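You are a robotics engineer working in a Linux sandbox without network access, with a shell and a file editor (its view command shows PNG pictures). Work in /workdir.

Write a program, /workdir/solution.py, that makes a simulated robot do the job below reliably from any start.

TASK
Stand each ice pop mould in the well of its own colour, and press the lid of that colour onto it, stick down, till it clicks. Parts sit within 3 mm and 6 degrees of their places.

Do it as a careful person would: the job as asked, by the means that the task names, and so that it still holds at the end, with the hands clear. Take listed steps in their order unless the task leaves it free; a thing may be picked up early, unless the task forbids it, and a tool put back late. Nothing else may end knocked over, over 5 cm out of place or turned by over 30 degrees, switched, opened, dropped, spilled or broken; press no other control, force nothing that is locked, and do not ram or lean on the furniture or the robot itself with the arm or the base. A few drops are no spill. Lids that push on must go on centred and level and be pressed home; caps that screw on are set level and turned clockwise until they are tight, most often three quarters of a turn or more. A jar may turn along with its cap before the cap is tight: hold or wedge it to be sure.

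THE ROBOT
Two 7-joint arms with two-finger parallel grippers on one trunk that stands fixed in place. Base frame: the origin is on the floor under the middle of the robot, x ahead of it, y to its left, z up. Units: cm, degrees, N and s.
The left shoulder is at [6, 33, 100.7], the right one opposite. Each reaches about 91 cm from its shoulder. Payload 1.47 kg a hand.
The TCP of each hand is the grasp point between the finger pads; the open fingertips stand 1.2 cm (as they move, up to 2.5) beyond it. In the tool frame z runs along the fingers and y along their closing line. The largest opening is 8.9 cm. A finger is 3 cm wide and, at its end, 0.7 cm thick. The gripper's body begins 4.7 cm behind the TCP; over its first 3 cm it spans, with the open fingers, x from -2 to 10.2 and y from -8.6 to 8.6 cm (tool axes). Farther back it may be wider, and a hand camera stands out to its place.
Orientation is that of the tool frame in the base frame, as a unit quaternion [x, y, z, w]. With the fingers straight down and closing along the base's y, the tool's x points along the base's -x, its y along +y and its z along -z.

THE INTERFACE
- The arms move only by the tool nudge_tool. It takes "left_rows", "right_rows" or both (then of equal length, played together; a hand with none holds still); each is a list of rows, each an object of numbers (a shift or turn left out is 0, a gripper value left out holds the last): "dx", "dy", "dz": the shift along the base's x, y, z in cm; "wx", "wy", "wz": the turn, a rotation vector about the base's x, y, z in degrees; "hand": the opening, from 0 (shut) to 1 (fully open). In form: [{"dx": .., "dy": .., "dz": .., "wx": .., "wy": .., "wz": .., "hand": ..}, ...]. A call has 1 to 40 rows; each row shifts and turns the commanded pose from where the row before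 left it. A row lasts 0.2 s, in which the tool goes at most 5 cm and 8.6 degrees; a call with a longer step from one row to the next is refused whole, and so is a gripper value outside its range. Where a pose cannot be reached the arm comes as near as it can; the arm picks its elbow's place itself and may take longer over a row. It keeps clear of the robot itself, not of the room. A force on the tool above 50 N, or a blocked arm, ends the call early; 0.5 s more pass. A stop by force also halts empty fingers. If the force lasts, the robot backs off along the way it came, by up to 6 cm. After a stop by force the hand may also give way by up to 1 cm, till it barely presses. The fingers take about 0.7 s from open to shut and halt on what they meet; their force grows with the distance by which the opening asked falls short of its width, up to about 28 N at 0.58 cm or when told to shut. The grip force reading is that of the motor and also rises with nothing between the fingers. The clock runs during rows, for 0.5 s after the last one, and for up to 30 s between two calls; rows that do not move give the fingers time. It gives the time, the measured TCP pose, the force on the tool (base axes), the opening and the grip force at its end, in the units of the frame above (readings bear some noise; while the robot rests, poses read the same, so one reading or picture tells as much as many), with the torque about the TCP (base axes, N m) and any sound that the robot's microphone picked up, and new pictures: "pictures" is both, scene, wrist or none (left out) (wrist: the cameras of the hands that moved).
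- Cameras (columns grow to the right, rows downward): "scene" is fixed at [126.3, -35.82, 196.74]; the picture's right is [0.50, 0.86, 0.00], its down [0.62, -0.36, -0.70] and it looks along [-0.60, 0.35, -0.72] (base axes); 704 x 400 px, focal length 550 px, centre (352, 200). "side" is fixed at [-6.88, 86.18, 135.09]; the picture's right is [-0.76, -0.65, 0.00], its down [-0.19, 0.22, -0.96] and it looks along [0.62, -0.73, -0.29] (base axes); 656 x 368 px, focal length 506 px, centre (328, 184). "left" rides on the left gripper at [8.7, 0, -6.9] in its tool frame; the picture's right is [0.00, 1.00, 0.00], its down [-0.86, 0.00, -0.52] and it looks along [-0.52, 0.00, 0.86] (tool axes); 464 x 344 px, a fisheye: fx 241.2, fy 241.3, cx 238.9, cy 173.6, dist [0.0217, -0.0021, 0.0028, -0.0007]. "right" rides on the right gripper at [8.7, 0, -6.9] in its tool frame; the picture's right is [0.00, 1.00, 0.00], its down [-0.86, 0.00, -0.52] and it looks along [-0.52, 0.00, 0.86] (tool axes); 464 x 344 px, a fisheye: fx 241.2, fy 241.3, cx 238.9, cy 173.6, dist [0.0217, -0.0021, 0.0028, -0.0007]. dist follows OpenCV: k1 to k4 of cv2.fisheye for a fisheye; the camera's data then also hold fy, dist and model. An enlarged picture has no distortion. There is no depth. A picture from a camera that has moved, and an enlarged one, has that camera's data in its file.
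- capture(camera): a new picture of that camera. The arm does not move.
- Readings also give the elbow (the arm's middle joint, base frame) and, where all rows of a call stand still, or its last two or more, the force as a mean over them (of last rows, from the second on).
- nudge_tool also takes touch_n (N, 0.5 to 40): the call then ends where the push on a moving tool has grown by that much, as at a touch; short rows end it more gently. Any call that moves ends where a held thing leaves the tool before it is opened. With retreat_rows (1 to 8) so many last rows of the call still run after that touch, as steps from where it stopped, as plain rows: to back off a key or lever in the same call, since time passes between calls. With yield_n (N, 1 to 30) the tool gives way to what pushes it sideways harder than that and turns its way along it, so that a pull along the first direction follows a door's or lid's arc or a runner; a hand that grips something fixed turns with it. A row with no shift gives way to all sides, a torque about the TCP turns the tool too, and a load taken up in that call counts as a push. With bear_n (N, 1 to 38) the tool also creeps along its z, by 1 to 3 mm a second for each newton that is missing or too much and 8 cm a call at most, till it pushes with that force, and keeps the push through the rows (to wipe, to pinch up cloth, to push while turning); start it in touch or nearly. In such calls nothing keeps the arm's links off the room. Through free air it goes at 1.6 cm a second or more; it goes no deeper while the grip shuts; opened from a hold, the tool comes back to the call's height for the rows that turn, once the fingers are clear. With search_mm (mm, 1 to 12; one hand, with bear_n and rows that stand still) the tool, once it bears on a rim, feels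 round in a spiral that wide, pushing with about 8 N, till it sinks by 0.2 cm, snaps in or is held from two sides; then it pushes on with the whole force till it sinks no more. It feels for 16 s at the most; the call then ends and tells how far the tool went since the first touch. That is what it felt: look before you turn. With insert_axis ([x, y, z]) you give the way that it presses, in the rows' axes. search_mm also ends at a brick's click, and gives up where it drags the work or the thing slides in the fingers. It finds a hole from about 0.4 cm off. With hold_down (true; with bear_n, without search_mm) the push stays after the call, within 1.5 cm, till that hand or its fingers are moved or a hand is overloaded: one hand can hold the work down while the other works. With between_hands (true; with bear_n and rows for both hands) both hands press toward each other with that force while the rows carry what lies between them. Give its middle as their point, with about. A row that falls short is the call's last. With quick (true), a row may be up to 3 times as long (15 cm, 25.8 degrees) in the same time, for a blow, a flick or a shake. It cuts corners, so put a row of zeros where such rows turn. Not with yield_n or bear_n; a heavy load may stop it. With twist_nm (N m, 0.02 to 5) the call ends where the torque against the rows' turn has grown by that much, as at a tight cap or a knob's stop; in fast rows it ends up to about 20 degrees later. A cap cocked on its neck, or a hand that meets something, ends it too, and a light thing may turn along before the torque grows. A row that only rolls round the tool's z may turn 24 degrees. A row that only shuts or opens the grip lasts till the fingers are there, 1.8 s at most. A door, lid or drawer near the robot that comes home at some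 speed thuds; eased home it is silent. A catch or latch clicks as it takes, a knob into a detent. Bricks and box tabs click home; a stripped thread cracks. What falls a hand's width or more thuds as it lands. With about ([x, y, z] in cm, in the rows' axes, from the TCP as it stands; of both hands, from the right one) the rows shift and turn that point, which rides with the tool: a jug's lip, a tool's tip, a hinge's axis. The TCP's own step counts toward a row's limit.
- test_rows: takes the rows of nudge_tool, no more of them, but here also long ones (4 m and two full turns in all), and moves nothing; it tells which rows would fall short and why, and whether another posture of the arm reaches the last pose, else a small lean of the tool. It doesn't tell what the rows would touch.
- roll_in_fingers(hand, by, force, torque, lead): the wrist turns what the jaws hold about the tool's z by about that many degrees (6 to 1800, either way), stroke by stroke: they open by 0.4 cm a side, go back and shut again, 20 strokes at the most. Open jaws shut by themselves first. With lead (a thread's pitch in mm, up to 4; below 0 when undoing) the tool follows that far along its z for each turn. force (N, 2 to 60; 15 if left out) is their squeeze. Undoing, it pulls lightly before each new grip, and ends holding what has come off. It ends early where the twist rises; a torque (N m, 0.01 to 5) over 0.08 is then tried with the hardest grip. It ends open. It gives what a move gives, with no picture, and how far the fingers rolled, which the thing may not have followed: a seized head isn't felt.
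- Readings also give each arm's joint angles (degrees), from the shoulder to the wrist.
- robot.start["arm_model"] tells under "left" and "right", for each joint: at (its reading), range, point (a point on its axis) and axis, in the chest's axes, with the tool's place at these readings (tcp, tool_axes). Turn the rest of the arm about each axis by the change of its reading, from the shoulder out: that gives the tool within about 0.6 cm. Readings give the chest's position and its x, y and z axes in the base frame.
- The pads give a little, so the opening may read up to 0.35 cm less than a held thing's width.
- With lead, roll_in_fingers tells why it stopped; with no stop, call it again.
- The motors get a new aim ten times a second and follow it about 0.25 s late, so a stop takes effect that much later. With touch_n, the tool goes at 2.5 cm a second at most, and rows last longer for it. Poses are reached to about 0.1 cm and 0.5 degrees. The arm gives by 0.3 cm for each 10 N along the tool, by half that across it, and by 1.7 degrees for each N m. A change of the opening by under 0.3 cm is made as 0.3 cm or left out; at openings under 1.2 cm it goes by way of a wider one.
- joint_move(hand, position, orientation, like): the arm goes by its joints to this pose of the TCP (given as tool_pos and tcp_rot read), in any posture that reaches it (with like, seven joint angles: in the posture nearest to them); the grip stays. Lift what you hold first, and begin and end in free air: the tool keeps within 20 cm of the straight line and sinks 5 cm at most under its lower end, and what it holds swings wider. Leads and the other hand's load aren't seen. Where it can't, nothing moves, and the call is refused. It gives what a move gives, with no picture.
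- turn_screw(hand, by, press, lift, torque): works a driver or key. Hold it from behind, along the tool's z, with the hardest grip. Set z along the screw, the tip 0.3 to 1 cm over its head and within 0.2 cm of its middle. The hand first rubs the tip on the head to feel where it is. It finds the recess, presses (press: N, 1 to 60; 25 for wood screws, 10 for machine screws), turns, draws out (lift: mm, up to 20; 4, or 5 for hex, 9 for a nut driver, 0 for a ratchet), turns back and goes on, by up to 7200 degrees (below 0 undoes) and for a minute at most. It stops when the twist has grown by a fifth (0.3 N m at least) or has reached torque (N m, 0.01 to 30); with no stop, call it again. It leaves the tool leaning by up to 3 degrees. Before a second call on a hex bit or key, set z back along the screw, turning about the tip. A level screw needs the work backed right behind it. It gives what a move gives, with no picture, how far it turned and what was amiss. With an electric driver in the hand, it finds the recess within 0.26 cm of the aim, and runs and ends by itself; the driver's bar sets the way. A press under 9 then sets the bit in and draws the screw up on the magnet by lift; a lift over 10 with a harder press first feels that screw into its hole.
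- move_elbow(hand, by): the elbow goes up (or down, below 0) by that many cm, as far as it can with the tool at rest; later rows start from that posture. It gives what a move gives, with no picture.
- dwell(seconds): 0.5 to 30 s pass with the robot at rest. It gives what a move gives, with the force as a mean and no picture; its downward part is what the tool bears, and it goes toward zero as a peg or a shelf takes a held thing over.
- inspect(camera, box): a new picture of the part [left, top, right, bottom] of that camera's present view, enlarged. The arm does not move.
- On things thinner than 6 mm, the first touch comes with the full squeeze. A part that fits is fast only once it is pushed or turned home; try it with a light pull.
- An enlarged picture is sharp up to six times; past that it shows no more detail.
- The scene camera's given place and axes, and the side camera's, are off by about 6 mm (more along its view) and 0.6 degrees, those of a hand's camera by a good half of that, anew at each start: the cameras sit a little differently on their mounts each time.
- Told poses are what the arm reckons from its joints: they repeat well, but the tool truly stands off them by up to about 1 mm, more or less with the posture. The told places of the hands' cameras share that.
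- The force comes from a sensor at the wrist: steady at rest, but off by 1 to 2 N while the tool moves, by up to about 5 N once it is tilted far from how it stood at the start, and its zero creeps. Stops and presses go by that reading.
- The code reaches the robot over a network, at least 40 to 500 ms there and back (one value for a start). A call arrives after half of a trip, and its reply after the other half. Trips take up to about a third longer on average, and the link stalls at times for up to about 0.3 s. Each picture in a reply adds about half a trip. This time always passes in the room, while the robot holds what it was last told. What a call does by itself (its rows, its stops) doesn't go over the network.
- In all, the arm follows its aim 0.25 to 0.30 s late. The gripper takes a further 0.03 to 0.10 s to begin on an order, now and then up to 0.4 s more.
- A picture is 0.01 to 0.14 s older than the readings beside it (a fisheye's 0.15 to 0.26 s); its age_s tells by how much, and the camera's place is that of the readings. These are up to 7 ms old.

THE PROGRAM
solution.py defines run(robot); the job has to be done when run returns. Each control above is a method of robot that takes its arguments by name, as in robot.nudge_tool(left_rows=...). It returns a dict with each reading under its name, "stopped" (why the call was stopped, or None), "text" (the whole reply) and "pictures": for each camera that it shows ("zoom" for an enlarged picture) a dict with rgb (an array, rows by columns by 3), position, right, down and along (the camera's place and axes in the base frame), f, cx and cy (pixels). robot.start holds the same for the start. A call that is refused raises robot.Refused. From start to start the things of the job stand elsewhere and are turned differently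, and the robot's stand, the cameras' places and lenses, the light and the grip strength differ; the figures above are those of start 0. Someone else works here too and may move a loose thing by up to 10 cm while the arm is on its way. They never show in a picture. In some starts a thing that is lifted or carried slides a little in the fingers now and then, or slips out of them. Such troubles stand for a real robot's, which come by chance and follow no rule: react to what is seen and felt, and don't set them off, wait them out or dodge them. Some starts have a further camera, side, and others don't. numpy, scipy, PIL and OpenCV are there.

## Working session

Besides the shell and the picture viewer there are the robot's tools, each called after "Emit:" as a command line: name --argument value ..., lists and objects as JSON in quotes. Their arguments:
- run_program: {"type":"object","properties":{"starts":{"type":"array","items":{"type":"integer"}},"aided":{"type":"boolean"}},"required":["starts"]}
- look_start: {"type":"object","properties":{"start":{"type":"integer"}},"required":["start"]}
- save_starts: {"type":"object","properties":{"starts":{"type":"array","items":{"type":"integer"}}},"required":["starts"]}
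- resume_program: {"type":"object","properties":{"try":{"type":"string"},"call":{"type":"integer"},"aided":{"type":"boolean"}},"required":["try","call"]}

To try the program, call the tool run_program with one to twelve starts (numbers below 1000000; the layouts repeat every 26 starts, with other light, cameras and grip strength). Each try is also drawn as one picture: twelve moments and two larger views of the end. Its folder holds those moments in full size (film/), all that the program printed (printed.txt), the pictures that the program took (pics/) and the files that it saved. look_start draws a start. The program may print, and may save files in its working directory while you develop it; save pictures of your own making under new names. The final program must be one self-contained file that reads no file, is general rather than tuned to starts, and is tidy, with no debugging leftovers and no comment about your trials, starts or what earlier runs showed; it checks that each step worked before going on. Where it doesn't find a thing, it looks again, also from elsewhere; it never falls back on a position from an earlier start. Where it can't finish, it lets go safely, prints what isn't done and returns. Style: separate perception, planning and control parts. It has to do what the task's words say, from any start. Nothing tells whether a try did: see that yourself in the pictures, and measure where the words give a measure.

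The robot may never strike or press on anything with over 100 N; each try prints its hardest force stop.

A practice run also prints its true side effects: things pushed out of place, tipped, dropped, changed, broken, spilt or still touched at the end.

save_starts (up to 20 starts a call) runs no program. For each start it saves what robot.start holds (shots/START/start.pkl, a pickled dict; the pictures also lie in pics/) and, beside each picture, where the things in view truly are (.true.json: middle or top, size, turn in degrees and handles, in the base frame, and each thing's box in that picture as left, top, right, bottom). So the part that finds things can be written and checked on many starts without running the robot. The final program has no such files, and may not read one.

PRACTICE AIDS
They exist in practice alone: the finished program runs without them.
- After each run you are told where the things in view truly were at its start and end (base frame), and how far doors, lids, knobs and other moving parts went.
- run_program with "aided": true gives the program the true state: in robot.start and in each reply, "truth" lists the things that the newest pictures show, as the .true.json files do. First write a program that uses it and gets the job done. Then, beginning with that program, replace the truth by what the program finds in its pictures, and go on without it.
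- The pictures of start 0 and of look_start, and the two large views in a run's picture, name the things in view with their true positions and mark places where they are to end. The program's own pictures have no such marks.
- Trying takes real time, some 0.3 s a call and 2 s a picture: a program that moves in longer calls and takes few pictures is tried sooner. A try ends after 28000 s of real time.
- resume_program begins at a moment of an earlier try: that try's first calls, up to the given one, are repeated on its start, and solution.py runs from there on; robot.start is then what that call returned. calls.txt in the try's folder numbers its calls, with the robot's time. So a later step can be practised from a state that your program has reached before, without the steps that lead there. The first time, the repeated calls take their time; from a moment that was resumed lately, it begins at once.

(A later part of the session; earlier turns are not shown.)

```bash
cd /workdir && mkdir -p bak/src09 && cp src/*.py bak/src09/ && cat dev/hook.py && cat src/a_geometry.py src/b_views.py
```

```text
# ---- development hook (not part of the final program) ----
import pickle, sys, traceback
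np.set_printoptions(suppress=True, precision=2, linewidth=200)
LOG = []
def six(T): return np.r_[T[:3,3],Rotation.from_matrix(T[:3,:3]).as_rotvec(degrees=True)]
NOW = [0.0, 0]; PICS = [-1]
OUT = open('log.txt', 'w'); _print = print
def say(*a): _print('%6.1f c%d' % tuple(NOW), *a, file=OUT, flush=True)
def print(*a, **k):
    say(*a); _print('%d' % NOW[0], *a, **k)
class Spy:
    def __init__(s, r): s.r = r; s.start = r.start; s.Refused = r.Refused
    def __getattr__(s, n):
        def f(**k):
            if NOW[0] > 2600: raise RuntimeError('dev cap on time')
            try: x = getattr(s.r, n)(**k)
            except s.r.Refused as e: say('REFUSED', n, e); raise
            NOW[1] += 1; PICS[0] += n in ('capture', 'inspect')
            if 'time' in x: NOW[0] = x['time']
            ls = [l for l in x['text'].split('\n') if 'heard' in l]
            if ls or (x['stopped'] and 'as much as was asked' not in x['stopped']): say('  !', n, ls, x['stopped'])
            return x
        return f
_vi = View.__init__
def vi(s, picture, *a, **k):
    _vi(s, picture, *a, **k); s.call = PICS[0]; s.meta = {q: v for q, v in picture.items() if q != 'rgb'}
View.__init__ = vi
def vrec(v): return dict(call=v.call, meta=v.meta, mount=inverse(v.told) @ v.pose, screens=[((so.lower, so.upper), p) for so, p in v.screens])
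def prec(ps): return [(p.kind, p.colour, p.pose) for p in ps]
_measure = measure; NM = [0]
def measure(*a, **k):
    NM[0] += 1; return _measure(*a, **k)
_refine = refine; QUIET = []; SHARES = []
def refine(view, body, pose, spread, others):
    NM[0] = 0; t = time.process_time(); r = _refine(view, body, pose, spread, others)
    by = sys._getframe(1).f_code.co_name
    if QUIET: SHARES.append('%.2f/%.2f' % r[1:]); return r
    LOG.append(dict(what='measure', by=by, views=[vrec(view)], body=prec(body), pose=pose, spread=spread, others=prec(others), result=tuple(r)))
    say('   ', by, body[0].part, 'p%d' % view.call, six(inverse(pose) @ r[0]), '%.2f' % r[1], 'n%d cpu %.1f' % (NM[0], time.process_time() - t))
    return r
_calibrate = calibrate
def calibrate(views, rack, others):
    r = _calibrate(views, rack, others)
    LOG.append(dict(what='calibrate', views=[vrec(v) for v in views], pose=rack, result=r))
    say('calibrate', six(r[0]), six(r[1]), '%.2f' % r[2], 'from', six(rack)); return r
_fp = Scene.find_parts
def fp(s, views, wanted):
    seated = set(s.seated); t = time.process_time(); r = _fp(s, views, wanted)
    LOG.append(dict(what='parts', views=[vrec(v) for v in views], rack=s.rack, seated=seated, wanted=wanted, loose=prec(s.loose.values())))
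    say('parts: missing', r, 'seated', sorted(s.seated), 'cpu %.1f' % (time.process_time() - t))
    for p in s.loose.values(): say('      ', p.part, p.pose[:3, 3], 'axis', p.pose[:3, 2], 'yaw %.0f' % heading(p.pose))
    return r
Scene.find_parts = fp
_ns = Planner.next_step
def ns(s, parts):
    t = time.process_time(); step = _ns(s, parts)
    if not parts: return step
    part, plan, relay = step or (parts, None, False)
    d = ''
    if isinstance(plan, Fetch): d = (plan.hand.side, plan.grasp.width, plan.visit.work[:3, 3], plan.visit.work[:3, 0], plan.visit.work[:3, 2], plan.visit.gate[:3, 3], plan.visit.posture.round())
    if isinstance(plan, Visit): d = (plan.work[:3, 3], plan.work[:3, 0], plan.work[:3, 2], plan.gate[:3, 3], plan.posture.round())
    if isinstance(plan, Handover): d = (plan.grasp.width, plan.grasp.pose[:3, 2], plan.gate[:3, 3], plan.gate[:3, 2], plan.posture.round())
    say('PLAN', part, type(plan).__name__, 'relay' * relay, plan and '%.2f' % plan.cost, *d, 'cpu %.1f' % (time.process_time() - t))
    return step
Planner.next_step = ns
_mr = Planner.make_room
def mr(s, part):
    t = time.process_time(); step = _mr(s, part)
    say('PLAN', part, 'Drag', step and (step.plan.hand.side, step.plan.visit.work[:3, 3], step.plan.visit.work[:3, 0], step.plan.visit.work[:3, 2], step.plan.way), 'cpu %.1f' % (time.process_time() - t))
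    return step
Planner.make_room = mr
_mls = Scene.measure_loose
def mls(s, view, part):
    old = s.loose[part]; QUIET.append(1); t = time.process_time(); r = _mls(s, view, part); QUIET.pop(); new = s.loose.get(part)
    LOG.append(dict(what='loose', views=[vrec(view)], old=prec([old]), new=new and prec([new]), others=prec(s.pieces(but=[part]))))
    say('    loose', part, 'p%d' % view.call, new and (new.middle(), 'moved', new.middle() - old.middle(), 'turned %.0f' % gap_between(old.pose, new.pose)[1], 'axis', new.pose[:3, 2]), ' '.join(SHARES), 'cpu %.1f' % (time.process_time() - t)); SHARES.clear()
    return r
Scene.measure_loose = mls
def wrap(name, show):
    old = getattr(Hand, name)
    def new(s, *a, **k):
        r = old(s, *a, **k); show(s, r, *a); return r
    setattr(Hand, name, new)
_slid = has_slid
def has_slid(*a):
    r = _slid(*a)
    if r: say('   SLID')
    return r
_ml = measure_load
def measure_load(view, tool, load, others):
    r = _ml(view, tool, load, others)
    if r: say('      load', six(r.pose @ inverse(load.pose)))
    return r
wrap('feel', lambda s, r, t, *a: say('   feel left %.2f' % r, 'off', step_between(t, s.measured)))
wrap('grip', lambda s, r, l, w: say('   grip %.2f of %.2f' % (s.opening, w), s.force))
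def on_set(s, r, t, p):
    if 'lid' not in sys._getframe(2).f_locals: return say('   set_on F', s.force)
    f = sys._getframe(2).f_locals; lid = f['lid']; lip = apply(s.measured @ s.load.pose, [0, 0, CAP_LIP])
    at = apply(inverse(lid), lip) - [0, 0, CAP_LIP]; c = s.contact(lip, f['zero']) @ lid[:3, :2]
    LOG.append(dict(what='probe', side=s.side, part=s.load.part, lid=lid, work=f['work'], at=at, contact=c, F=s.force - f['zero'][0], t=NOW[0]))
    say('     probe', s.side, at * [1, 1, -1], 'c', c, 'F', s.force - f['zero'][0], 'open %.2f' % s.opening)
wrap('set_on', on_set)
_glide = Hand.glide
def glide(s, *a, **k):
    r = _glide(s, *a, **k)
    if sys._getframe(1).f_code.co_name == 'press_till_click': say('     press', six(s.measured), 'F', s.force, 'open %.2f' % s.opening)
    if sys._getframe(1).f_code.co_name == 'drag': say('     dragged', six(s.measured), 'F', s.force)
    return r
Hand.glide = glide
_travel = Hand.travel
def travel(s, stops):
    if len(stops) > 1: say('   via', len(stops) - 1)
    q = s.joints; r = _travel(s, stops)
    d = s.joints - stops[-1][1]
    if max(abs(d[0] + d[2]), abs(d[[1, 3, 4, 5, 6]]).max()) > 8: say('   POSTURE', s.side, q, s.joints, [x[1] for x in stops])
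    return r
Hand.travel = travel
_run = run
def run(robot):
    try: _run(Spy(robot))
    except Exception: traceback.print_exc(file=sys.stdout)
    say('cpu', time.process_time())
    pickle.dump(LOG, open('log.pkl', 'wb'))
"""Stand five ice pop moulds in their wells and press their lids on.

The lids stand on their handles, so each is taken by its stick with one hand and
passed to the other, which holds the handle and brings it stick down.

Units are cm, degrees and N. Poses are 4 x 4 matrices in the robot's base frame.
"""
import contextlib
import copy
import itertools
import re
import time
from collections import Counter, namedtuple

import cv2
import numpy as np
from scipy.spatial.transform import Rotation


# =============================================================================
# Geometry
# =============================================================================

def shift(x=0.0, y=0.0, z=0.0):
    pose = np.eye(4)
    pose[:3, 3] = x, y, z
    return pose


def turn(x=0.0, y=0.0, z=0.0):
    """Pose turned by a rotation vector."""
    pose = np.eye(4)
    pose[:3, :3] = cv2.Rodrigues(np.radians([x, y, z]))[0]
    return pose


def nudged(pose, step):
    """The pose shifted by step[:3] and turned by step[3:], in its own axes."""
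    return pose @ shift(*step[:3]) @ turn(*step[3:])


def inverse(pose):
    result = np.eye(4)
    result[:3, :3] = pose[:3, :3].T
    result[:3, 3] = -pose[:3, :3].T @ pose[:3, 3]
    return result


def apply(pose, points):
    return np.asarray(points, float) @ pose[:3, :3].T + pose[:3, 3]


def step_between(start, end):
    """Shift and rotation vector from one pose to another, in the base's axes."""
    rotation = Rotation.from_matrix(end[:3, :3] @ start[:3, :3].T)
    return np.r_[end[:3, 3] - start[:3, 3], rotation.as_rotvec(degrees=True)]


def stepped(pose, step):
    """The pose shifted by step[:3] and turned by step[3:], in the base's axes."""
    result = turn(*step[3:]) @ pose
    result[:3, 3] = pose[:3, 3] + step[:3]
    return result


def gap_between(start, end):
    """Distance and angle between two poses."""
    step = step_between(start, end)
    return np.linalg.norm(step[:3]), np.linalg.norm(step[3:])


def heading(pose):
    return np.degrees(np.arctan2(pose[1, 0], pose[0, 0]))


def wrapped(angle, period=360.0):
    return (angle + period / 2) % period - period / 2


def unit(vectors):
    return vectors / np.maximum(np.linalg.norm(vectors, axis=-1, keepdims=True), 1e-9)


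class Solid:
    """Convex body between two rounded rectangles (half length, half width, radius, z).

    `mouth` is the outline of an opening in its upper face.
    """
    ANGLES = np.concatenate([np.linspace(0, 90, 7) + 90 * k for k in range(4)])
    COUNT = len(ANGLES)

    def __init__(self, lower, upper, mouth=None):
        self.lower, self.upper = self.ring(*lower), self.ring(*upper)
        self.mouth = None if mouth is None else self.ring(*mouth, upper[3])
        self.corners = np.r_[self.lower, self.upper]
        self.centre = self.corners.mean(0)
        self.radius = np.linalg.norm(self.corners - self.centre, axis=1).max()
        around = np.roll(self.lower + self.upper, -1, 0) - self.lower - self.upper
        sides = unit(np.cross(around, self.upper - self.lower))
        self.normals = np.r_[sides, [[0, 0, -1], [0, 0, 1]]]
        self.offsets = np.r_[(sides * self.lower).sum(1), -lower[3], upper[3]]

    @classmethod
    def ring(cls, length, width, radius, z):
        angles = np.radians(cls.ANGLES)
        x = np.repeat([1, -1, -1, 1], cls.COUNT // 4) * (length - radius)
        y = np.repeat([1, 1, -1, -1], cls.COUNT // 4) * (width - radius)
        return np.c_[x + radius * np.cos(angles), y + radius * np.sin(angles), np.full(cls.COUNT, z)]

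    def hides(self, points, eye, margin=0.0):
        """Whether the body, grown by the margin, stands between the points and the eye."""
        outside = points @ self.normals.T - self.offsets - margin
        rate = (eye - points) @ self.normals.T
        crossing = -outside / np.where(np.abs(rate) < 1e-9, 1e-9, rate)
        enters = np.where(rate < 0, crossing, -np.inf).max(1)
        leaves = np.where(rate >= 0, crossing, np.inf).min(1)
        return np.maximum(enters, 0.002) < np.minimum(leaves, 1.0)

    def edges(self, eye):
        """Segments (start, end, kind) that show from the eye."""
        facing = self.normals @ eye > self.offsets
        sides, bottom, top = facing[:-2], facing[-2], facing[-1]
        lower_next, upper_next = np.roll(self.lower, -1, 0), np.roll(self.upper, -1, 0)
        groups = [(self.lower, lower_next, sides != bottom, OUTLINE),
                  (self.upper, upper_next, sides != top, OUTLINE),
                  (lower_next, upper_next, sides != np.roll(sides, -1), OUTLINE)]
        if self.mouth is not None and top:
            groups += [(self.upper, upper_next, sides, RIM),
                       (self.mouth, np.roll(self.mouth, -1, 0), np.ones_like(sides), MOUTH)]
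        if bottom:
            groups.append((self.lower, lower_next, sides, CREASE))
        return (np.concatenate([start[shown] for start, _, shown, _ in groups]),
                np.concatenate([end[shown] for _, end, shown, _ in groups]),
                np.concatenate([np.full(shown.sum(), kind) for _, _, shown, kind in groups]))


# Kinds of edges: against the background, outer and inner edge of a rim, between two faces.
OUTLINE, RIM, MOUTH, CREASE = range(4)


def prism(length, width, radius, bottom, top, mouth=None):
    return Solid((length, width, radius, bottom), (length, width, radius, top), mouth)


# =============================================================================
# The parts. Each has x along its length and z from its closed to its open end.
# =============================================================================

COLOURS = ("pink", "blue", "green", "yellow", "red")  # as the wells follow each other
TABLE_HEIGHT = 90.0
PLATE_HEIGHT, WELL_HEIGHT, WELL_PITCH = 1.03, 4.16, 4.4
MOULD_HEIGHT = 8.43
HANDLE_WIDTH, STICK_WIDTH, CAP_BACK, CAP_LIP, LID_HEIGHT = 2.18, 0.44, 3.17, 4.2, 9.68
LID_TOUCH, LID_HOME = 3.7, 3.52  # the mould's rim along the lid's z, loosely on and clicked home

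SHAPES = {
    "well": [prism(2.49, 1.6, 1.4, PLATE_HEIGHT, WELL_HEIGHT, (2.245, 1.355, 1.16))],
    "mould": [Solid((2.0, 1.1, 0.89, 0.0), (2.295, 1.39, 1.19, MOULD_HEIGHT), (2.01, 1.11, 0.91))],
    "lid": [prism(2.645, 1.745, 1.56, CAP_BACK, CAP_LIP, (2.445, 1.55, 1.37)),
            prism(0.69, STICK_WIDTH / 2, 0.19, LID_HOME, LID_HEIGHT),
            prism(1.6, 0.79, 0.69, 0.4, CAP_BACK),
            prism(1.895, HANDLE_WIDTH / 2, 0.98, 0.0, 0.4)],
}


class Piece:
    """A coloured part at a pose within a body; a body is a list of pieces."""

    def __init__(self, kind, colour, pose=np.eye(4)):
        self.kind, self.colour, self.pose = kind, colour, pose
        self.solids, self.part = SHAPES[kind], (kind, colour)

    def moved(self, pose):
        return Piece(self.kind, self.colour, pose @ self.pose)

    def reversed(self):
        """The piece turned end for end."""
        length = max(solid.upper[0, 2] for solid in self.solids)
        return Piece(self.kind, self.colour, self.pose @ shift(z=length) @ turn(x=180))

    def corners(self):
        return apply(self.pose, np.concatenate([solid.corners for solid in self.solids]))

    def middle(self):
        corners = self.corners()
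        return (corners.min(0) + corners.max(0)) / 2


def placed(body, pose):
    return [piece.moved(pose) for piece in body]


def solids_of(pieces):
    return [(solid, piece.pose) for piece in pieces for solid in piece.solids]


def well_pose(colour):
    """Pose of a well in the rack's frame."""
    return shift(y=(COLOURS.index(colour) - 2) * WELL_PITCH)


def resting(kind, tilt, spin=0.0):
    """Pose of a part, tipped over by the tilt, that rests on z = 0 with its middle over the origin."""
    piece = Piece(kind, None, turn(x=tilt) @ turn(z=spin))
    return shift(*-piece.middle()[:2], -piece.corners()[:, 2].min()) @ piece.pose


WELLS = [Piece("well", colour, well_pose(colour)) for colour in COLOURS]
PLATE = prism(3.6, 11.6, 0.3, 0.0, PLATE_HEIGHT)
PARTS = list(itertools.product(("mould", "lid"), COLOURS))
# How the parts come to rest on the table; standing is the first.
RESTS = {"mould": [resting("mould", *way) for way in ((0,), (88,), (88, 90), (180,))],
         "lid": [resting("lid", *way) for way in ((0,), (78,), (105,), (77, 90), (110, 90))]}


# =============================================================================
# The hand, in the tool's frame
# =============================================================================

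HANDS = ("left", "right")
FULL_OPENING = 8.9
CAMERA = shift(8.7, 0, -6.93) @ turn(y=-31.17) @ turn(z=90)
FINGER_BOXES = 4  # so many of the hand's boxes are the fingers


def finger_reach(opening):
    """How far the fingertips stand beyond the TCP."""
    return 2.45 - 0.09 * (opening / 2 - 0.7) ** 2


def hand_boxes(opening):
    """Boxes (lower corner, upper corner) that hold the hand."""
    y, tip = opening / 2, finger_reach(opening)
    one_side = [((-1.5, y, tip - 4.45), (1.5, y + 0.7, tip)),
                ((-0.8, y, tip - 6.7), (0.8, y + 1.35, tip - 0.35)),
                ((-1.3, y + 0.3, -6.0), (1.3, y + 2.7, tip - 3.7)),
                ((-1.0, y + 2.7, -8.0), (1.0, min(y + 4.75, 8.6), tip - 4.6))]
    boxes = []
    for low, high in one_side:
        boxes += [(low, high), ((low[0], -high[1], low[2]), (high[0], -low[1], high[2]))]
    return np.array(boxes + [((-2.2, -5.1, -8.0), (2.2, 5.1, -4.7)),     # palm
                             ((-3.9, -5.1, -15.0), (3.9, 5.1, -8.0)),    # body
                             ((-6.0, -1.8, -13.0), (-3.0, 1.8, -7.5)),   # box on its back
                             ((3.5, -0.6, -12.0), (8.0, 0.6, -8.0)),     # camera stalk
                             ((7.2, -1.5, -9.7), (11.2, 1.5, -5.7)),     # camera
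                             ((-5.0, -5.0, -30.0), (5.0, 5.0, -15.0))])  # wrist


def hand_screens(tool, opening):
    """The fingers, their links and the palm as (solid, pose), to tell what they hide."""
    screens = []
    for low, high in hand_boxes(opening)[:2 * FINGER_BOXES + 1]:
        (x, y, _), (length, width, _) = (low + high) / 2, (high - low) / 2
        screens.append((prism(length, width, 0.05, low[2], high[2]), tool @ shift(x, y)))
    return screens


# =============================================================================
# Perception: pictures
# =============================================================================

WOOD, PALE, UNKNOWN = 5, 6, 7  # labels of pixels that have none of the parts' colours


def label_colours(rgb):
    """For each pixel the index of its part colour, or WOOD, PALE or UNKNOWN (dark)."""
    smooth = cv2.GaussianBlur(rgb.astype(np.float32) / 255, (0, 0), 0.7)
    hue, strength, value = cv2.split(cv2.cvtColor(smooth, cv2.COLOR_RGB2HSV))
    hue = np.where(hue > 290, hue - 360, hue)
    red = (hue > -4) & (hue < 16) & (strength > 0.55)
    tests = [(hue < 9) & (hue > -45) & (strength > 0.2) & ~red,
             (hue > 195) & (hue < 255) & (strength > 0.27),
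             (hue > 66) & (hue < 160) & (strength > 0.3),
             (hue > 33) & (hue < 62) & (strength > np.clip(0.62 - (hue - 36) * 0.016, 0.42, 0.68)),
             red]
    labels = np.where((strength > 0.22) & (hue > 9) & (hue < 48), WOOD, PALE).astype(np.uint8)
    labels[value < 0.22] = UNKNOWN
    for index, test in enumerate(tests):
        labels[test & (value > 0.13)] = index
    return labels


def camera_pose(picture):
    axes = np.array([picture["right"], picture["down"], picture["along"]], float).T
    pose = shift(*picture["position"])
    pose[:3, :3] = Rotation.from_matrix(axes).as_matrix()
    return pose


class View:
    """A picture with its camera.

    `mount` corrects the camera's told pose; `screens` are parts of the robot in its way.
    """

    def __init__(self, picture, mount=np.eye(4), screens=()):
        self.rgb = np.asarray(picture["rgb"])
        self.size = np.array(self.rgb.shape[1::-1])
        self.told = camera_pose(picture)
        self.pose = self.told @ mount
        self.focal = np.array([picture["f"], picture.get("fy", picture["f"])], float)
        self.centre = np.array([picture["cx"], picture["cy"]], float) - 0.5
        self.fisheye = picture["dist"] if picture.get("model") == "fisheye" else None
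        self.labels = label_colours(self.rgb)
        self.smooth = cv2.GaussianBlur(self.rgb.astype(np.float32), (0, 0), 0.8)
        self.screens = list(screens)

    @property
    def eye(self):
        return self.pose[:3, 3]

    def project(self, points, pose=None):
        local = apply(inverse(self.pose if pose is None else pose), points)
        if self.fisheye is None:
            flat = local[..., :2] / np.maximum(local[..., 2:], 0.1)
        else:
            radius = np.maximum(np.linalg.norm(local[..., :2], axis=-1, keepdims=True), 1e-9)
            angle = np.arctan2(radius, local[..., 2:])
            bend = 1 + sum(k * angle ** (2 * n + 2) for n, k in enumerate(self.fisheye))
            flat = local[..., :2] / radius * angle * bend
        return flat * self.focal + self.centre

    def contains(self, pixels, border=0.0):
        return ((pixels >= border) & (pixels <= self.size - 1 - border)).all(-1)

    def pixels_per_cm(self, points):
        return self.focal[0] / np.linalg.norm(points - self.eye, axis=-1)

    def outlines(self, solids):
        """The convex outline of each (solid, pose), in eighths of a pixel."""
        pixels = self.project(np.array([apply(pose, solid.corners) for solid, pose in solids]))
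        return [cv2.convexHull(corners) for corners in np.round(8 * np.clip(pixels, -4000, 4000)).astype(np.int32)]

    def silhouette(self, solids, grow=0):
        """Mask of the pixels that the (solid, pose) cover."""
        mask = np.zeros(self.labels.shape, np.uint8)
        for outline in self.outlines(solids) if solids else ():
            cv2.fillConvexPoly(mask, outline, 1, shift=3)
        return cv2.dilate(mask, np.ones((2 * grow + 1, 2 * grow + 1), np.uint8)) > 0


# =============================================================================
# Perception: finding a body by its silhouette
# =============================================================================

Match = namedtuple("Match", "score share pose")


class Search:
    """Finds bodies in some views; the pixels of the `known` pieces count for nothing."""
    CELL = 0.5
    XS, YS, ZS = np.arange(32, 92, CELL), np.arange(-62, 56, CELL), np.arange(0.5, 13, 1.0)

    def __init__(self, views, known=()):
        self.views = views
        self.labels, self.cells = [], {}
        for view in views:
            coloured = (view.labels < WOOD).astype(np.uint8)
            blurred = cv2.dilate(coloured, cv2.getStructuringElement(cv2.MORPH_CROSS, (3, 3))) > coloured
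            self.labels.append(np.where(view.silhouette(view.screens) | blurred, UNKNOWN, view.labels))
        self.explain(known)

    def explain(self, pieces):
        for view, labels in zip(self.views, self.labels):
            for piece in pieces:
                grow = min(int(0.25 * view.pixels_per_cm(piece.pose[:3, 3])), 20)
                covered = view.silhouette(solids_of([piece]), grow)
                labels[covered & (self.votes(piece)[labels] > 0)] = UNKNOWN

    def branch(self):
        """A copy that can be told of pieces without changing this search."""
        branch = copy.copy(self)
        branch.labels = [labels.copy() for labels in self.labels]
        return branch

    @staticmethod
    def votes(piece):
        """What each label says for the piece being there."""
        votes = np.array([-0.25] * len(COLOURS) + [-1.0, -0.05 if piece.kind == "well" else -0.6, -0.03])
        votes[COLOURS.index(piece.colour)] = 1.0
        if piece.colour == "red":
            votes[COLOURS.index("pink")] = 0.5  # its gloss looks pink
        return votes.astype(np.float32)

    def cover(self, pieces):
        """Area (cm2) that speaks for the pieces less that against them, and their seen area."""
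        score = area = 0.0
        for view, labels in zip(self.views, self.labels):
            for piece in pieces:
                outlines = view.outlines(solids_of([piece]))
                corners = np.concatenate(outlines)[:, 0] // 8
                low, high = np.maximum(corners.min(0), 0), np.minimum(corners.max(0) + 2, view.size)
                if (high <= low).any():
                    continue
                mask = np.zeros((high - low)[::-1], np.uint8)
                for outline in outlines:
                    cv2.fillConvexPoly(mask, outline - 8 * low.astype(np.int32), 1, shift=3)
                counts = np.bincount(labels[low[1]:high[1], low[0]:high[0]][mask > 0], minlength=UNKNOWN + 1)
                scale = view.pixels_per_cm(piece.pose[:3, 3]) ** -2
                score += scale * counts @ self.votes(piece)
                area += scale * counts[:UNKNOWN].sum()
        return score, area

    def polish(self, body, pose, steps):
        """Take the given steps, and ever smaller ones, while the silhouette fits better."""
        best = self.cover(placed(body, pose))[0]
        for size in (1.0, 0.5, 0.2):
            for _ in range(10):
                before = best
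                for step in size * np.r_[steps, -steps]:
                    trial = nudged(pose, step)
                    score = self.cover(placed(body, trial))[0]
                    if score > best:
                        best, pose = score, trial
                if best == before:
                    break
        return pose

    def candidates(self, body, table, headings, count):
        """The best poses on a grid over the table, judged by points within the body."""
        if table not in self.cells:
            grid = np.stack(np.meshgrid(table + self.ZS, self.XS, self.YS, indexing="ij"), -1)[..., [1, 2, 0]]
            pixels = [np.round(view.project(grid)) for view in self.views]
            seen = [view.contains(at) for view, at in zip(self.views, pixels)]
            self.cells[table] = [(inside, at[inside].astype(int).T) for inside, at in zip(seen, pixels)]
        scores = np.zeros((len(headings), len(self.XS), len(self.YS)), np.float32)
        for piece in body:
            field = np.zeros((len(self.ZS), len(self.XS), len(self.YS)), np.float32)
            for labels, (seen, (u, v)) in zip(self.labels, self.cells[table]):
                field[seen] += self.votes(piece)[labels[v, u]]
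            points = apply(piece.pose, np.concatenate(
                [solid.centre + share * (solid.corners[3::7] - solid.centre)
                 for solid in piece.solids for share in (0.4, 0.85)]))
            for score, angle in zip(scores, headings):
                for x, y, z in apply(turn(z=angle), points):
                    layer = field[int(np.clip(z, 0, len(self.ZS) - 1))]
                    score += np.roll(layer, (-round(x / self.CELL), -round(y / self.CELL)), (0, 1))
        poses = []
        for _ in range(count):
            k, i, j = np.unravel_index(scores.argmax(), scores.shape)
            if scores[k, i, j] <= 0:
                break
            poses.append(shift(self.XS[i], self.YS[j], table) @ turn(z=headings[k]))
            scores[:, max(i - 6, 0):i + 7, max(j - 6, 0):j + 7] = 0
        return poses

    def match(self, body, pose):
        score, area = self.cover(placed(body, pose))
        return Match(score, score / max(area, 6.0), pose)

    def lean(self, piece):
        """The best match near the piece's pose, free of the table."""
        frame = shift(*piece.middle())
        centred = piece.moved(inverse(frame))
        return self.match([Piece(*piece.part)], self.polish([centred], frame, np.diag([0.8] * 3 + [12] * 3)) @ centred.pose)

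    def matches(self, body, table, rest=np.eye(4), sweep=180):
        """Matches of the body, resting as `rest`, at the likeliest places on the table."""
        resting = placed(body, rest)
        span = max(np.linalg.norm(piece.corners()[:, :2], axis=1).max() for piece in resting)
        steps = np.diag([0.6, 0.6, 0, 0, 0, np.degrees(0.6 / span)])[[0, 1, 5]]
        for pose in self.candidates(resting, table, np.arange(0, sweep, 12.0), 4):
            pose = self.polish(resting, pose, steps[:2])
            turned = [pose @ turn(z=angle) for angle in np.arange(0, sweep, 20)]
            pose = self.polish(resting, max(turned, key=lambda trial: self.match(resting, trial).score), steps)
            yield self.match(body, pose @ rest)
```

```bash
cd /workdir && cat src/c_fit.py src/d_scene.py
```

```text
# =============================================================================
# Perception: measuring a pose from edges
# =============================================================================

def hidden(points, eye, solids, margin):
    """Which of the points the (solid, pose) hide from the eye."""
    result = np.zeros(len(points), bool)
    middle = points.mean(0)
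    sight, spread = unit(middle - eye), np.linalg.norm(points - middle, axis=1).max()
    for solid, pose in solids:
        if np.linalg.norm(np.cross(apply(pose, solid.centre) - eye, sight)) < spread + solid.radius + margin:
            local = inverse(pose)
            result |= solid.hides(apply(local, points), apply(local, eye), margin)
    return result


def edge_points(view, piece, scene):
    """Points on the piece's edges that the view should show, their kinds and outward normals."""
    kin = view.silhouette(solids_of([other for other in scene if other.colour == piece.colour]))
    found = []
    for solid in piece.solids:
        eye = apply(inverse(piece.pose), view.eye)
        start, end, kinds = solid.edges(eye)
        lengths = np.linalg.norm(np.cross(end - start, unit(start - eye)), axis=1)  # as they look from the eye
        marks = np.arange(0.01, lengths.sum(), 0.13 * solid.upper[:, 1].max() ** 0.6)
        index = np.searchsorted(np.cumsum(lengths), marks)
        back = (np.cumsum(lengths)[index] - marks) / lengths[index]
        local, kinds = end[index] - back[:, None] * (end - start)[index], kinds[index]
        points = apply(piece.pose, local)
        pixels = view.project(points)
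        tangents = unit(view.project(apply(piece.pose, local + 0.01 * unit(end - start)[index])) - pixels)
        normals = tangents[:, ::-1] * [1, -1]
        middles = np.where(kinds[:, None] == OUTLINE, solid.centre, solid.upper.mean(0))
        normals *= np.where(((pixels - view.project(apply(piece.pose, middles))) * normals).sum(1) < 0, -1, 1)[:, None]
        beyond = pixels + normals * np.maximum(0.12 * view.pixels_per_cm(points), 2.0)[:, None]
        others = [(other, pose) for other, pose in solids_of(scene) if not (other is solid and pose is piece.pose)]
        keep = (view.contains(pixels, 4) & view.contains(beyond)
                & ~hidden(points, view.eye, others, 0.03) & ~hidden(points, view.eye, view.screens, 0.1))
        if piece.kind == "well":
            keep &= local[:, 2] > WELL_HEIGHT - 0.8  # lower down the wall mirrors the white plate
        u, v = np.round(beyond[keep]).astype(int).T
        kinds = np.where((kinds[keep] == OUTLINE) & kin[v, u], CREASE, kinds[keep])
        found.append((points[keep], kinds, normals[keep]))
    return [np.concatenate(column) for column in zip(*found)]


def profiles(image, pixels, normals, offsets):
    """The image along each normal, averaged a little along the edge."""
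    total = 0.0
    for across in (-1.5, 0.0, 1.5):
        at = (pixels + across * normals[:, ::-1] * [1, -1])[:, None] + normals[:, None] * offsets[:, None]
        at = at.astype(np.float32)
        total = total + cv2.remap(image, at[..., 0], at[..., 1], cv2.INTER_LINEAR, borderMode=cv2.BORDER_REPLICATE)
    return total / 3


def match_edges(view, piece, scene, reach):
    """Edge points of the piece, with their normals and the pixels where the picture has them.

    Only matched points are returned; the last value is the number that were looked for.
    """
    points, kinds, normals = edge_points(view, piece, scene)
    if reach > 0.2:  # from afar only the signed edges are safe
        points, normals, kinds = (column[kinds != CREASE] for column in (points, normals, kinds))
    if not len(points):
        return points, normals, normals, 0
    pixels, scale = view.project(points), view.pixels_per_cm(points.mean(0))
    span, lag = max(int(reach * scale), 2), int(np.clip(0.08 * scale, 2, 5))
    offsets = np.arange(-span - lag - 3, span + lag + 4.0)
    member = (view.labels == COLOURS.index(piece.colour)).astype(np.float32)
    colours = profiles(view.smooth, pixels, normals, offsets)
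    inside = profiles(member, pixels, normals, offsets)
    light = np.log(colours.max(2) + 20)

    def falls(values):
        sums = np.cumsum(values, 1)
        middle = np.arange(lag + 3, len(offsets) - lag - 3)
        return (sums[:, middle - 1] - sums[:, middle - lag - 1] - sums[:, middle + lag] + sums[:, middle]) / lag

    glow = falls(inside * np.clip(colours.max(2) / 110, 0, 1))
    shade = falls(light) * inside[:, lag + 3:-lag - 3]
    plain = np.linalg.norm(falls(np.log(colours + 20)), axis=2)
    coloured = inside[:, :lag + 3].mean(1, keepdims=True)
    glossy = (coloured < 0.5) & (coloured.mean() > 0.3)  # where gloss hides the colour, any contrast will do
    outline = np.maximum(glow * np.minimum(4 * plain, 1), 0.6 * np.minimum(plain, 1) * glossy)
    strength = np.choose(kinds[:, None], [outline, 2 * shade + glow, -2 * shade - glow, 1.5 * np.abs(shade)])
    near = offsets[lag + 3:-lag - 3]
    best = (strength * np.exp(-0.5 * (near / span) ** 2)).argmax(1)
    rows = np.arange(len(points))
    matched = strength[rows, best] > 0.2

    best = best + lag + 3
    contrast = unit(colours[rows, best + lag] - colours[rows, best - lag])
    window = best[:, None] + np.arange(-3, 4)
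    slope = ((colours[rows[:, None], window + 1] - colours[rows[:, None], window - 1]) * contrast[:, None]).sum(2)
    weight = np.maximum(slope - 0.5 * slope.max(1, keepdims=True), 0) + 1e-9
    offset = (weight * offsets[window]).sum(1) / weight.sum(1)
    targets = pixels + normals * offset[:, None]
    return points[matched], normals[matched], targets[matched], len(points)


def fit_edges(views, body, others, poses_of, spread, reaches):
    """Find the parameters at which the body's edges lie on those of the pictures.

    `poses_of(parameters)` gives the body's pose and each camera's; `spread` is how far each
    parameter is expected to lie from zero. Returns the parameters and, for each view, the
    share of the edges that fit and their number.
    """
    spread = np.asarray(spread, float)
    values = np.zeros(len(spread))
    for reach in reaches:
        pose, cameras = poses_of(values)
        pieces, matches = placed(body, pose), []
        for view, camera in zip(views, cameras):
            view.pose = camera
            found = [match_edges(view, piece, pieces + list(others), reach) for piece in pieces]
            points, normals, targets = (np.concatenate([entry[k] for entry in found]) for k in range(3))
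            matches.append((apply(inverse(pose), points), normals / view.pixels_per_cm(points)[:, None],
                            targets, sum(entry[3] for entry in found)))

        def misses(trial):
            body_pose, camera_poses = poses_of(trial)
            return [((view.project(apply(body_pose, points), camera) - targets) * normals).sum(1)
                    for view, camera, (points, normals, targets, _) in zip(views, camera_poses, matches)]

        for tolerance in (reach, reach / 2.5, reach / 5):
            miss = np.concatenate(misses(values))
            jacobian = np.array([np.concatenate(misses(values + step)) - miss for step in np.diag(spread * 1e-3)]) * 1e3
            weights = 1 / (1 + (miss / tolerance) ** 2) ** 2 / max(0.06, reach / 3) ** 2
            normal = (jacobian * weights) @ jacobian.T + np.eye(len(values))
            values = values - spread * np.linalg.solve(normal, (jacobian * weights) @ miss + values / spread)
    counts = [np.exp(-0.5 * (miss / 0.04) ** 2).sum() for miss in misses(values)]
    return values, [(count / max(match[3], 1), count) for count, match in zip(counts, matches)]


REACHES = (0.6, 0.5, 0.35, 0.25, 0.18, 0.14, 0.12, 0.1)


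def measure(views, body, pose, spread, others=(), reaches=REACHES):
    """The body's pose near the given one, and the share of its edges that fit (0 if few show)."""
    cameras = [view.pose for view in views]
    values, fits = fit_edges(views, body, others, lambda step: (nudged(pose, step), cameras), spread, reaches)
    return nudged(pose, values), max(share if count >= 25 else 0.0 for share, count in fits)


def calibrate(views, rack, others):
    """A hand camera's mount and the rack's pose, from views of the rack from several sides."""
    def poses_of(values):
        return nudged(rack, values[:6]), [nudged(view.told, values[6:]) for view in views]

    spread = [1.0, 1.0, 0.3, 0.1, 0.1, 4.0] + [0.35] * 3 + [0.4] * 3
    values, fits = fit_edges(views, WELLS, others, poses_of, spread, (0.9, 0.7) + REACHES)
    return nudged(np.eye(4), values[6:]), nudged(rack, values[:6]), min(share for share, _ in fits)


# =============================================================================
# Perception: where everything is
# =============================================================================

FOUND = 0.45  # the least share of a silhouette that has to fit
# Shares of edges that have to fit: of the rack, of a held part, of a free part, and to leave no doubt.
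FAINT, MEASURED, CLEAR, SURE = 0.3, 0.4, 0.5, 0.7
# How far a pose may be off, along and about its three axes.
RACK_SPREAD = [0.4, 0.4, 0.03, 0.02, 0.02, 1.0]
RESTING_SPREAD = [1.0, 1.0, 0.1, 0.4, 0.4, 15]
LEANING_SPREAD = [1.0, 1.0, 0.7, 10, 10, 15]
LOAD_SPREAD = [0.5, 0.1, 0.5, 1.5, 8, 2.5]  # a held part moves mostly in the plane of the pads
UNTURNED_SPREAD = [0.5, 0.05, 0.5, 0.2, 0.2, 1.0]


Fit = namedtuple("Fit", "pose share cover")  # with the shares of its edges and of its silhouette that fit


def merit(fit):
    return fit.share + 1.5 * fit.cover


def convinces(fit):
    return fit.share > SURE or fit.share > CLEAR and fit.cover > 0.6 or fit.share > MEASURED and fit.cover > 0.9


def refine(view, body, pose, spread, others):
    """Measure a body that may be well off the given pose, if need be starting from all sides of it."""
    search = Search([view], others)

    def fit_from(start):
        found, share = measure([view], body, start, spread, others)
        return Fit(found, share, search.match(body, found).share)

    first = fit_from(pose)
    if first.share > SURE:
        return first
    steps = np.diag(spread)[np.array(spread) > [0.3] * 3 + [3] * 3]
    fits = [first] + [fit_from(nudged(pose, step)) for step in np.r_[steps, -steps]]
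    if max(fit.share for fit in fits) < CLEAR:
        fits.append(fit_from(search.polish(body, pose, steps / 2)))
    least = max(fit.cover for fit in fits) - 0.2
    best = max((fit for fit in fits if fit.cover > least), key=lambda fit: fit.share)
    return fit_from(best.pose) if best.share > first.share + 0.04 or first.cover < least else first


def measure_piece(view, piece, spread, others):
    """The fit of a piece that may have shifted and turned about its middle."""
    frame = shift(*piece.middle())
    centred = piece.moved(inverse(frame))
    fit = refine(view, [centred], frame, spread, others)
    return fit._replace(pose=fit.pose @ centred.pose)


def lookalikes(piece, table):
    """The ways of resting on the table that look much like the piece from afar."""
    x, y, z = piece.pose[:3, 2]
    upright = abs(z) > 0.9
    base = shift(*piece.middle()[:2], table) @ turn(z=heading(piece.pose) if upright else np.degrees(np.arctan2(x, -y)))
    return [Piece(*piece.part, base @ turn(z=flip) @ rest) for rest in RESTS[piece.kind]
            for flip in ((0,) if upright else (0, 180)) if (abs(rest[2, 2]) > 0.9) == upright]


class Scene:
    """What is known of the table: the rack, the parts in place in it and the loose parts."""

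    def __init__(self):
        self.rack = None
        self.seated = set()
        self.loose = {}
        self.refuted = []  # pieces that a close look did not bear out
        self.zone = None   # outline of the area where the job's things stood, free of other things

    @property
    def table(self):
        return TABLE_HEIGHT if self.rack is None else self.rack[2, 3]

    @staticmethod
    def in_rack(part):
        """The part at its place, in the rack's frame."""
        kind, colour = part
        pose = well_pose(colour) @ shift(z=PLATE_HEIGHT)
        return Piece(kind, colour, pose if kind == "mould" else pose @ shift(z=MOULD_HEIGHT + LID_HOME) @ turn(x=180))

    def seat(self, part):
        return self.in_rack(part).moved(self.rack)

    def rack_body(self):
        return WELLS + [self.in_rack(part) for part in PARTS if part in self.seated]

    def rack_corners(self):
        return np.concatenate([well.corners() for well in placed(WELLS, self.rack)])

    def pieces(self, but=()):
        known = [] if self.rack is None else placed(self.rack_body(), self.rack)
        return [piece for piece in known + list(self.loose.values()) if piece.part not in but]

    def find_rack(self, views):
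        """Look for the rack all over the table; returns whether it was found."""
        search, body = Search(views), self.rack_body()
        score, share, pose = max(search.matches(body, self.table, sweep=360), key=lambda match: match.score,
                                 default=Match(0.0, 0.0, None))
        if share < FOUND / 3:  # from above, the wells show mostly their white floors
            return False
        if self.rack is None or search.match(body, self.rack).score < 0.8 * score:
            self.rack = pose
        return True

    def forget(self, part):
        self.seated.discard(part)
        self.loose.pop(part, None)

    def credit(self, piece):
        """Less than 1 for a piece that is much like a refuted one."""
        return 0.6 ** sum(other.part == piece.part and np.linalg.norm(other.middle() - piece.middle()) < 2
                          and abs(other.pose[:3, 2] @ piece.pose[:3, 2]) > 0.9 for other in self.refuted)

    def best_match(self, search, part):
        """The score and pose that fit a part best: where it was, at its place or anywhere on the table."""
        body = [Piece(*part)]
        known = [self.seat(part)] + ([self.loose[part]] if part in self.loose else [])
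        options = [(1.1, search.match(body, piece.pose)) for piece in known]
        for index, rest in enumerate(RESTS[part[0]]):
            weight, sweep = (0.9, 360) if index else (1.0, 180)  # parts are likelier to stand
            options += [(weight, match) for match in search.matches(body, self.table, rest, sweep)]
        for _, match in sorted(options, key=lambda option: -option[1].score)[:2]:
            options.append((0.75, search.lean(Piece(*part, match.pose))))
        options = [(weight * self.credit(Piece(*part, match.pose)) * match.score, match.pose)
                   for weight, match in options if match.share > FOUND]
        if part in self.loose and search.cover(known[1:])[1] < 6:
            options.append((20.0, known[1].pose))  # out of sight, it is taken to be where it was
        return max(options, key=lambda option: option[0], default=(0.0, None))

    def find_parts(self, views, wanted):
        """Look for the wanted parts anew; returns those that aren't found."""
        search = Search(views, self.pieces(but=wanted))
        for colour in COLOURS:
            # A mould and its lid look much alike, so each in turn gets the first choice.
            outcomes = []
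            for order in itertools.permutations(part for part in wanted if part[1] == colour):
                branch, total, found = search.branch(), 0.0, []
                for part in order:
                    score, pose = self.best_match(branch, part)
                    if pose is not None:
                        total += score
                        found.append(Piece(*part, pose))
                        branch.explain(found[-1:])
                outcomes.append((total, branch, found))
            _, search, found = max(outcomes, key=lambda outcome: outcome[0])
            for part in order:
                self.forget(part)
            for piece in found:
                if piece.kind == "mould" and gap_between(piece.pose, self.seat(piece.part).pose)[0] < 0.01:
                    self.seated.add(piece.part)
                else:
                    self.loose[piece.part] = piece  # a lid counts as loose till it is heard to click
        return [part for part in wanted if part not in self.seated and part not in self.loose]

    def mark_zone(self):
        corners = np.concatenate([piece.corners() for piece in self.pieces()])
        self.zone = cv2.convexHull(corners[:, :2].astype(np.float32))

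    def within_zone(self, point):
        """How far the point lies within the zone; below zero outside of it."""
        return cv2.pointPolygonTest(self.zone, (float(point[0]), float(point[1])), True)

    def to_safety(self, points):
        """The shifts (x, y) that bring the points well away from the table's edges, which may be close to the zone."""
        low, high = self.zone[:, 0].min(0) + 10, self.zone[:, 0].max(0) - 10
        return np.clip(points[..., :2], low, [np.inf, high[1]]) - points[..., :2]

    def exposure(self, tools, load):
        """For each tool pose, how far the load is from where it would stay on the table if it fell."""
        return np.linalg.norm(self.to_safety(np.asarray(tools) @ np.r_[load.middle(), 1]), axis=-1)

    def gone(self, view):
        """The loose parts in whose place the view shows bare table."""
        covered, result = view.silhouette(view.screens, 2), []
        for part, piece in self.loose.items():
            if view.contains(view.project(piece.corners())).all():
                labels = view.labels[view.silhouette(solids_of([piece])) & ~covered]
                if (len(labels) > 60 and (labels == WOOD).mean() > 0.6
                        and (labels == COLOURS.index(piece.colour)).mean() < 0.12):
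                    result.append(part)
        return result

    def measure_loose(self, view, part):
        """Correct a loose part's pose, or forget the part if it isn't seen; returns whether it was."""
        piece = self.loose.pop(part)

        def fits(guesses, spread):
            return [measure_piece(view, guess, spread, self.pieces()) for guess in guesses]

        best, = fits([piece], RESTING_SPREAD)
        if best.share < SURE:
            best = max([best] + fits(lookalikes(piece, self.table), RESTING_SPREAD), key=merit)
        if not convinces(best):
            best = max(fits([piece, piece.reversed()], LEANING_SPREAD), key=merit)
            best = best._replace(share=best.share - 0.1)  # with more freedom, more fits by chance
        if convinces(best):
            self.loose[part] = Piece(*part, best.pose)
        else:
            self.refuted.append(piece)
        return part in self.loose

    def measure_rack(self, view, others):
        """Correct the rack's pose; returns whether it was seen."""
        body = [piece for piece in self.rack_body() if piece.kind != "lid"]
        others = others + self.pieces(but=[piece.part for piece in body])
        pose, share, _ = refine(view, body, self.rack, RACK_SPREAD, others)
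        if share > FAINT:
            self.rack = pose
        return share > FAINT

    def measure_seated(self, view, part, others):
        """The pose of a part that is in its place, or None."""
        piece = self.seat(part)
        frame = self.seat(("mould", piece.colour)).pose @ shift(z=MOULD_HEIGHT)
        body = [piece.moved(inverse(frame))]
        found, share, _ = refine(view, body, frame, [0.4, 0.4, 0.08, 1.0, 1.0, 3], others + self.pieces(but=[part]))
        if share < CLEAR:
            return None
        if gap_between(frame, found)[0] > 0.8:  # more than the play in a well: the rack has moved
            self.rack = shift(*(found - frame)[:2, 3]) @ self.rack
        return found @ body[0].pose


def measure_load(view, tool, load, others):
    """The piece in the fingers, in the tool's frame, or None if it isn't seen there."""
    def credence(fit):
        """A turn looks much like a shift along the line of sight; of such fits the lesser move is believed."""
        distance, angle = gap_between(tool, fit[0])
        return fit[1] - min(0.03 * ((distance / 0.25) ** 2 + (angle / 2.5) ** 2), 0.07)

    fits = refine(view, [load], tool, LOAD_SPREAD, others), measure([view], [load], tool, UNTURNED_SPREAD, others)
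    return load.moved(inverse(tool) @ max(fits, key=credence)[0]) if fits[0].share > MEASURED else None


def has_slid(view, tool, load, others):
    """Whether the piece fits the view clearly better somewhere else in the fingers."""
    here = measure([view], [load], tool, [0.01] * 3 + [0.05] * 3, others, REACHES[-2:])[1]
    pose, share, _ = refine(view, [load], tool, LOAD_SPREAD, others)
    return share > here + 0.2 and np.abs(load.moved(pose).corners() - load.moved(tool).corners()).max() > 0.3


def find_load(view, tool, load, others):
    """Roughly where a piece is that has swung or slid far in the fingers, in the tool's frame."""
    search = Search([view], others)
    pose = max((tool @ turn(y=angle) for angle in range(-120, 121, 10)),
               key=lambda trial: search.cover([load.moved(trial)])[0])
    return load.moved(inverse(tool) @ search.polish([load], pose, np.diag(LOAD_SPREAD)[[0, 2, 4]]))
```

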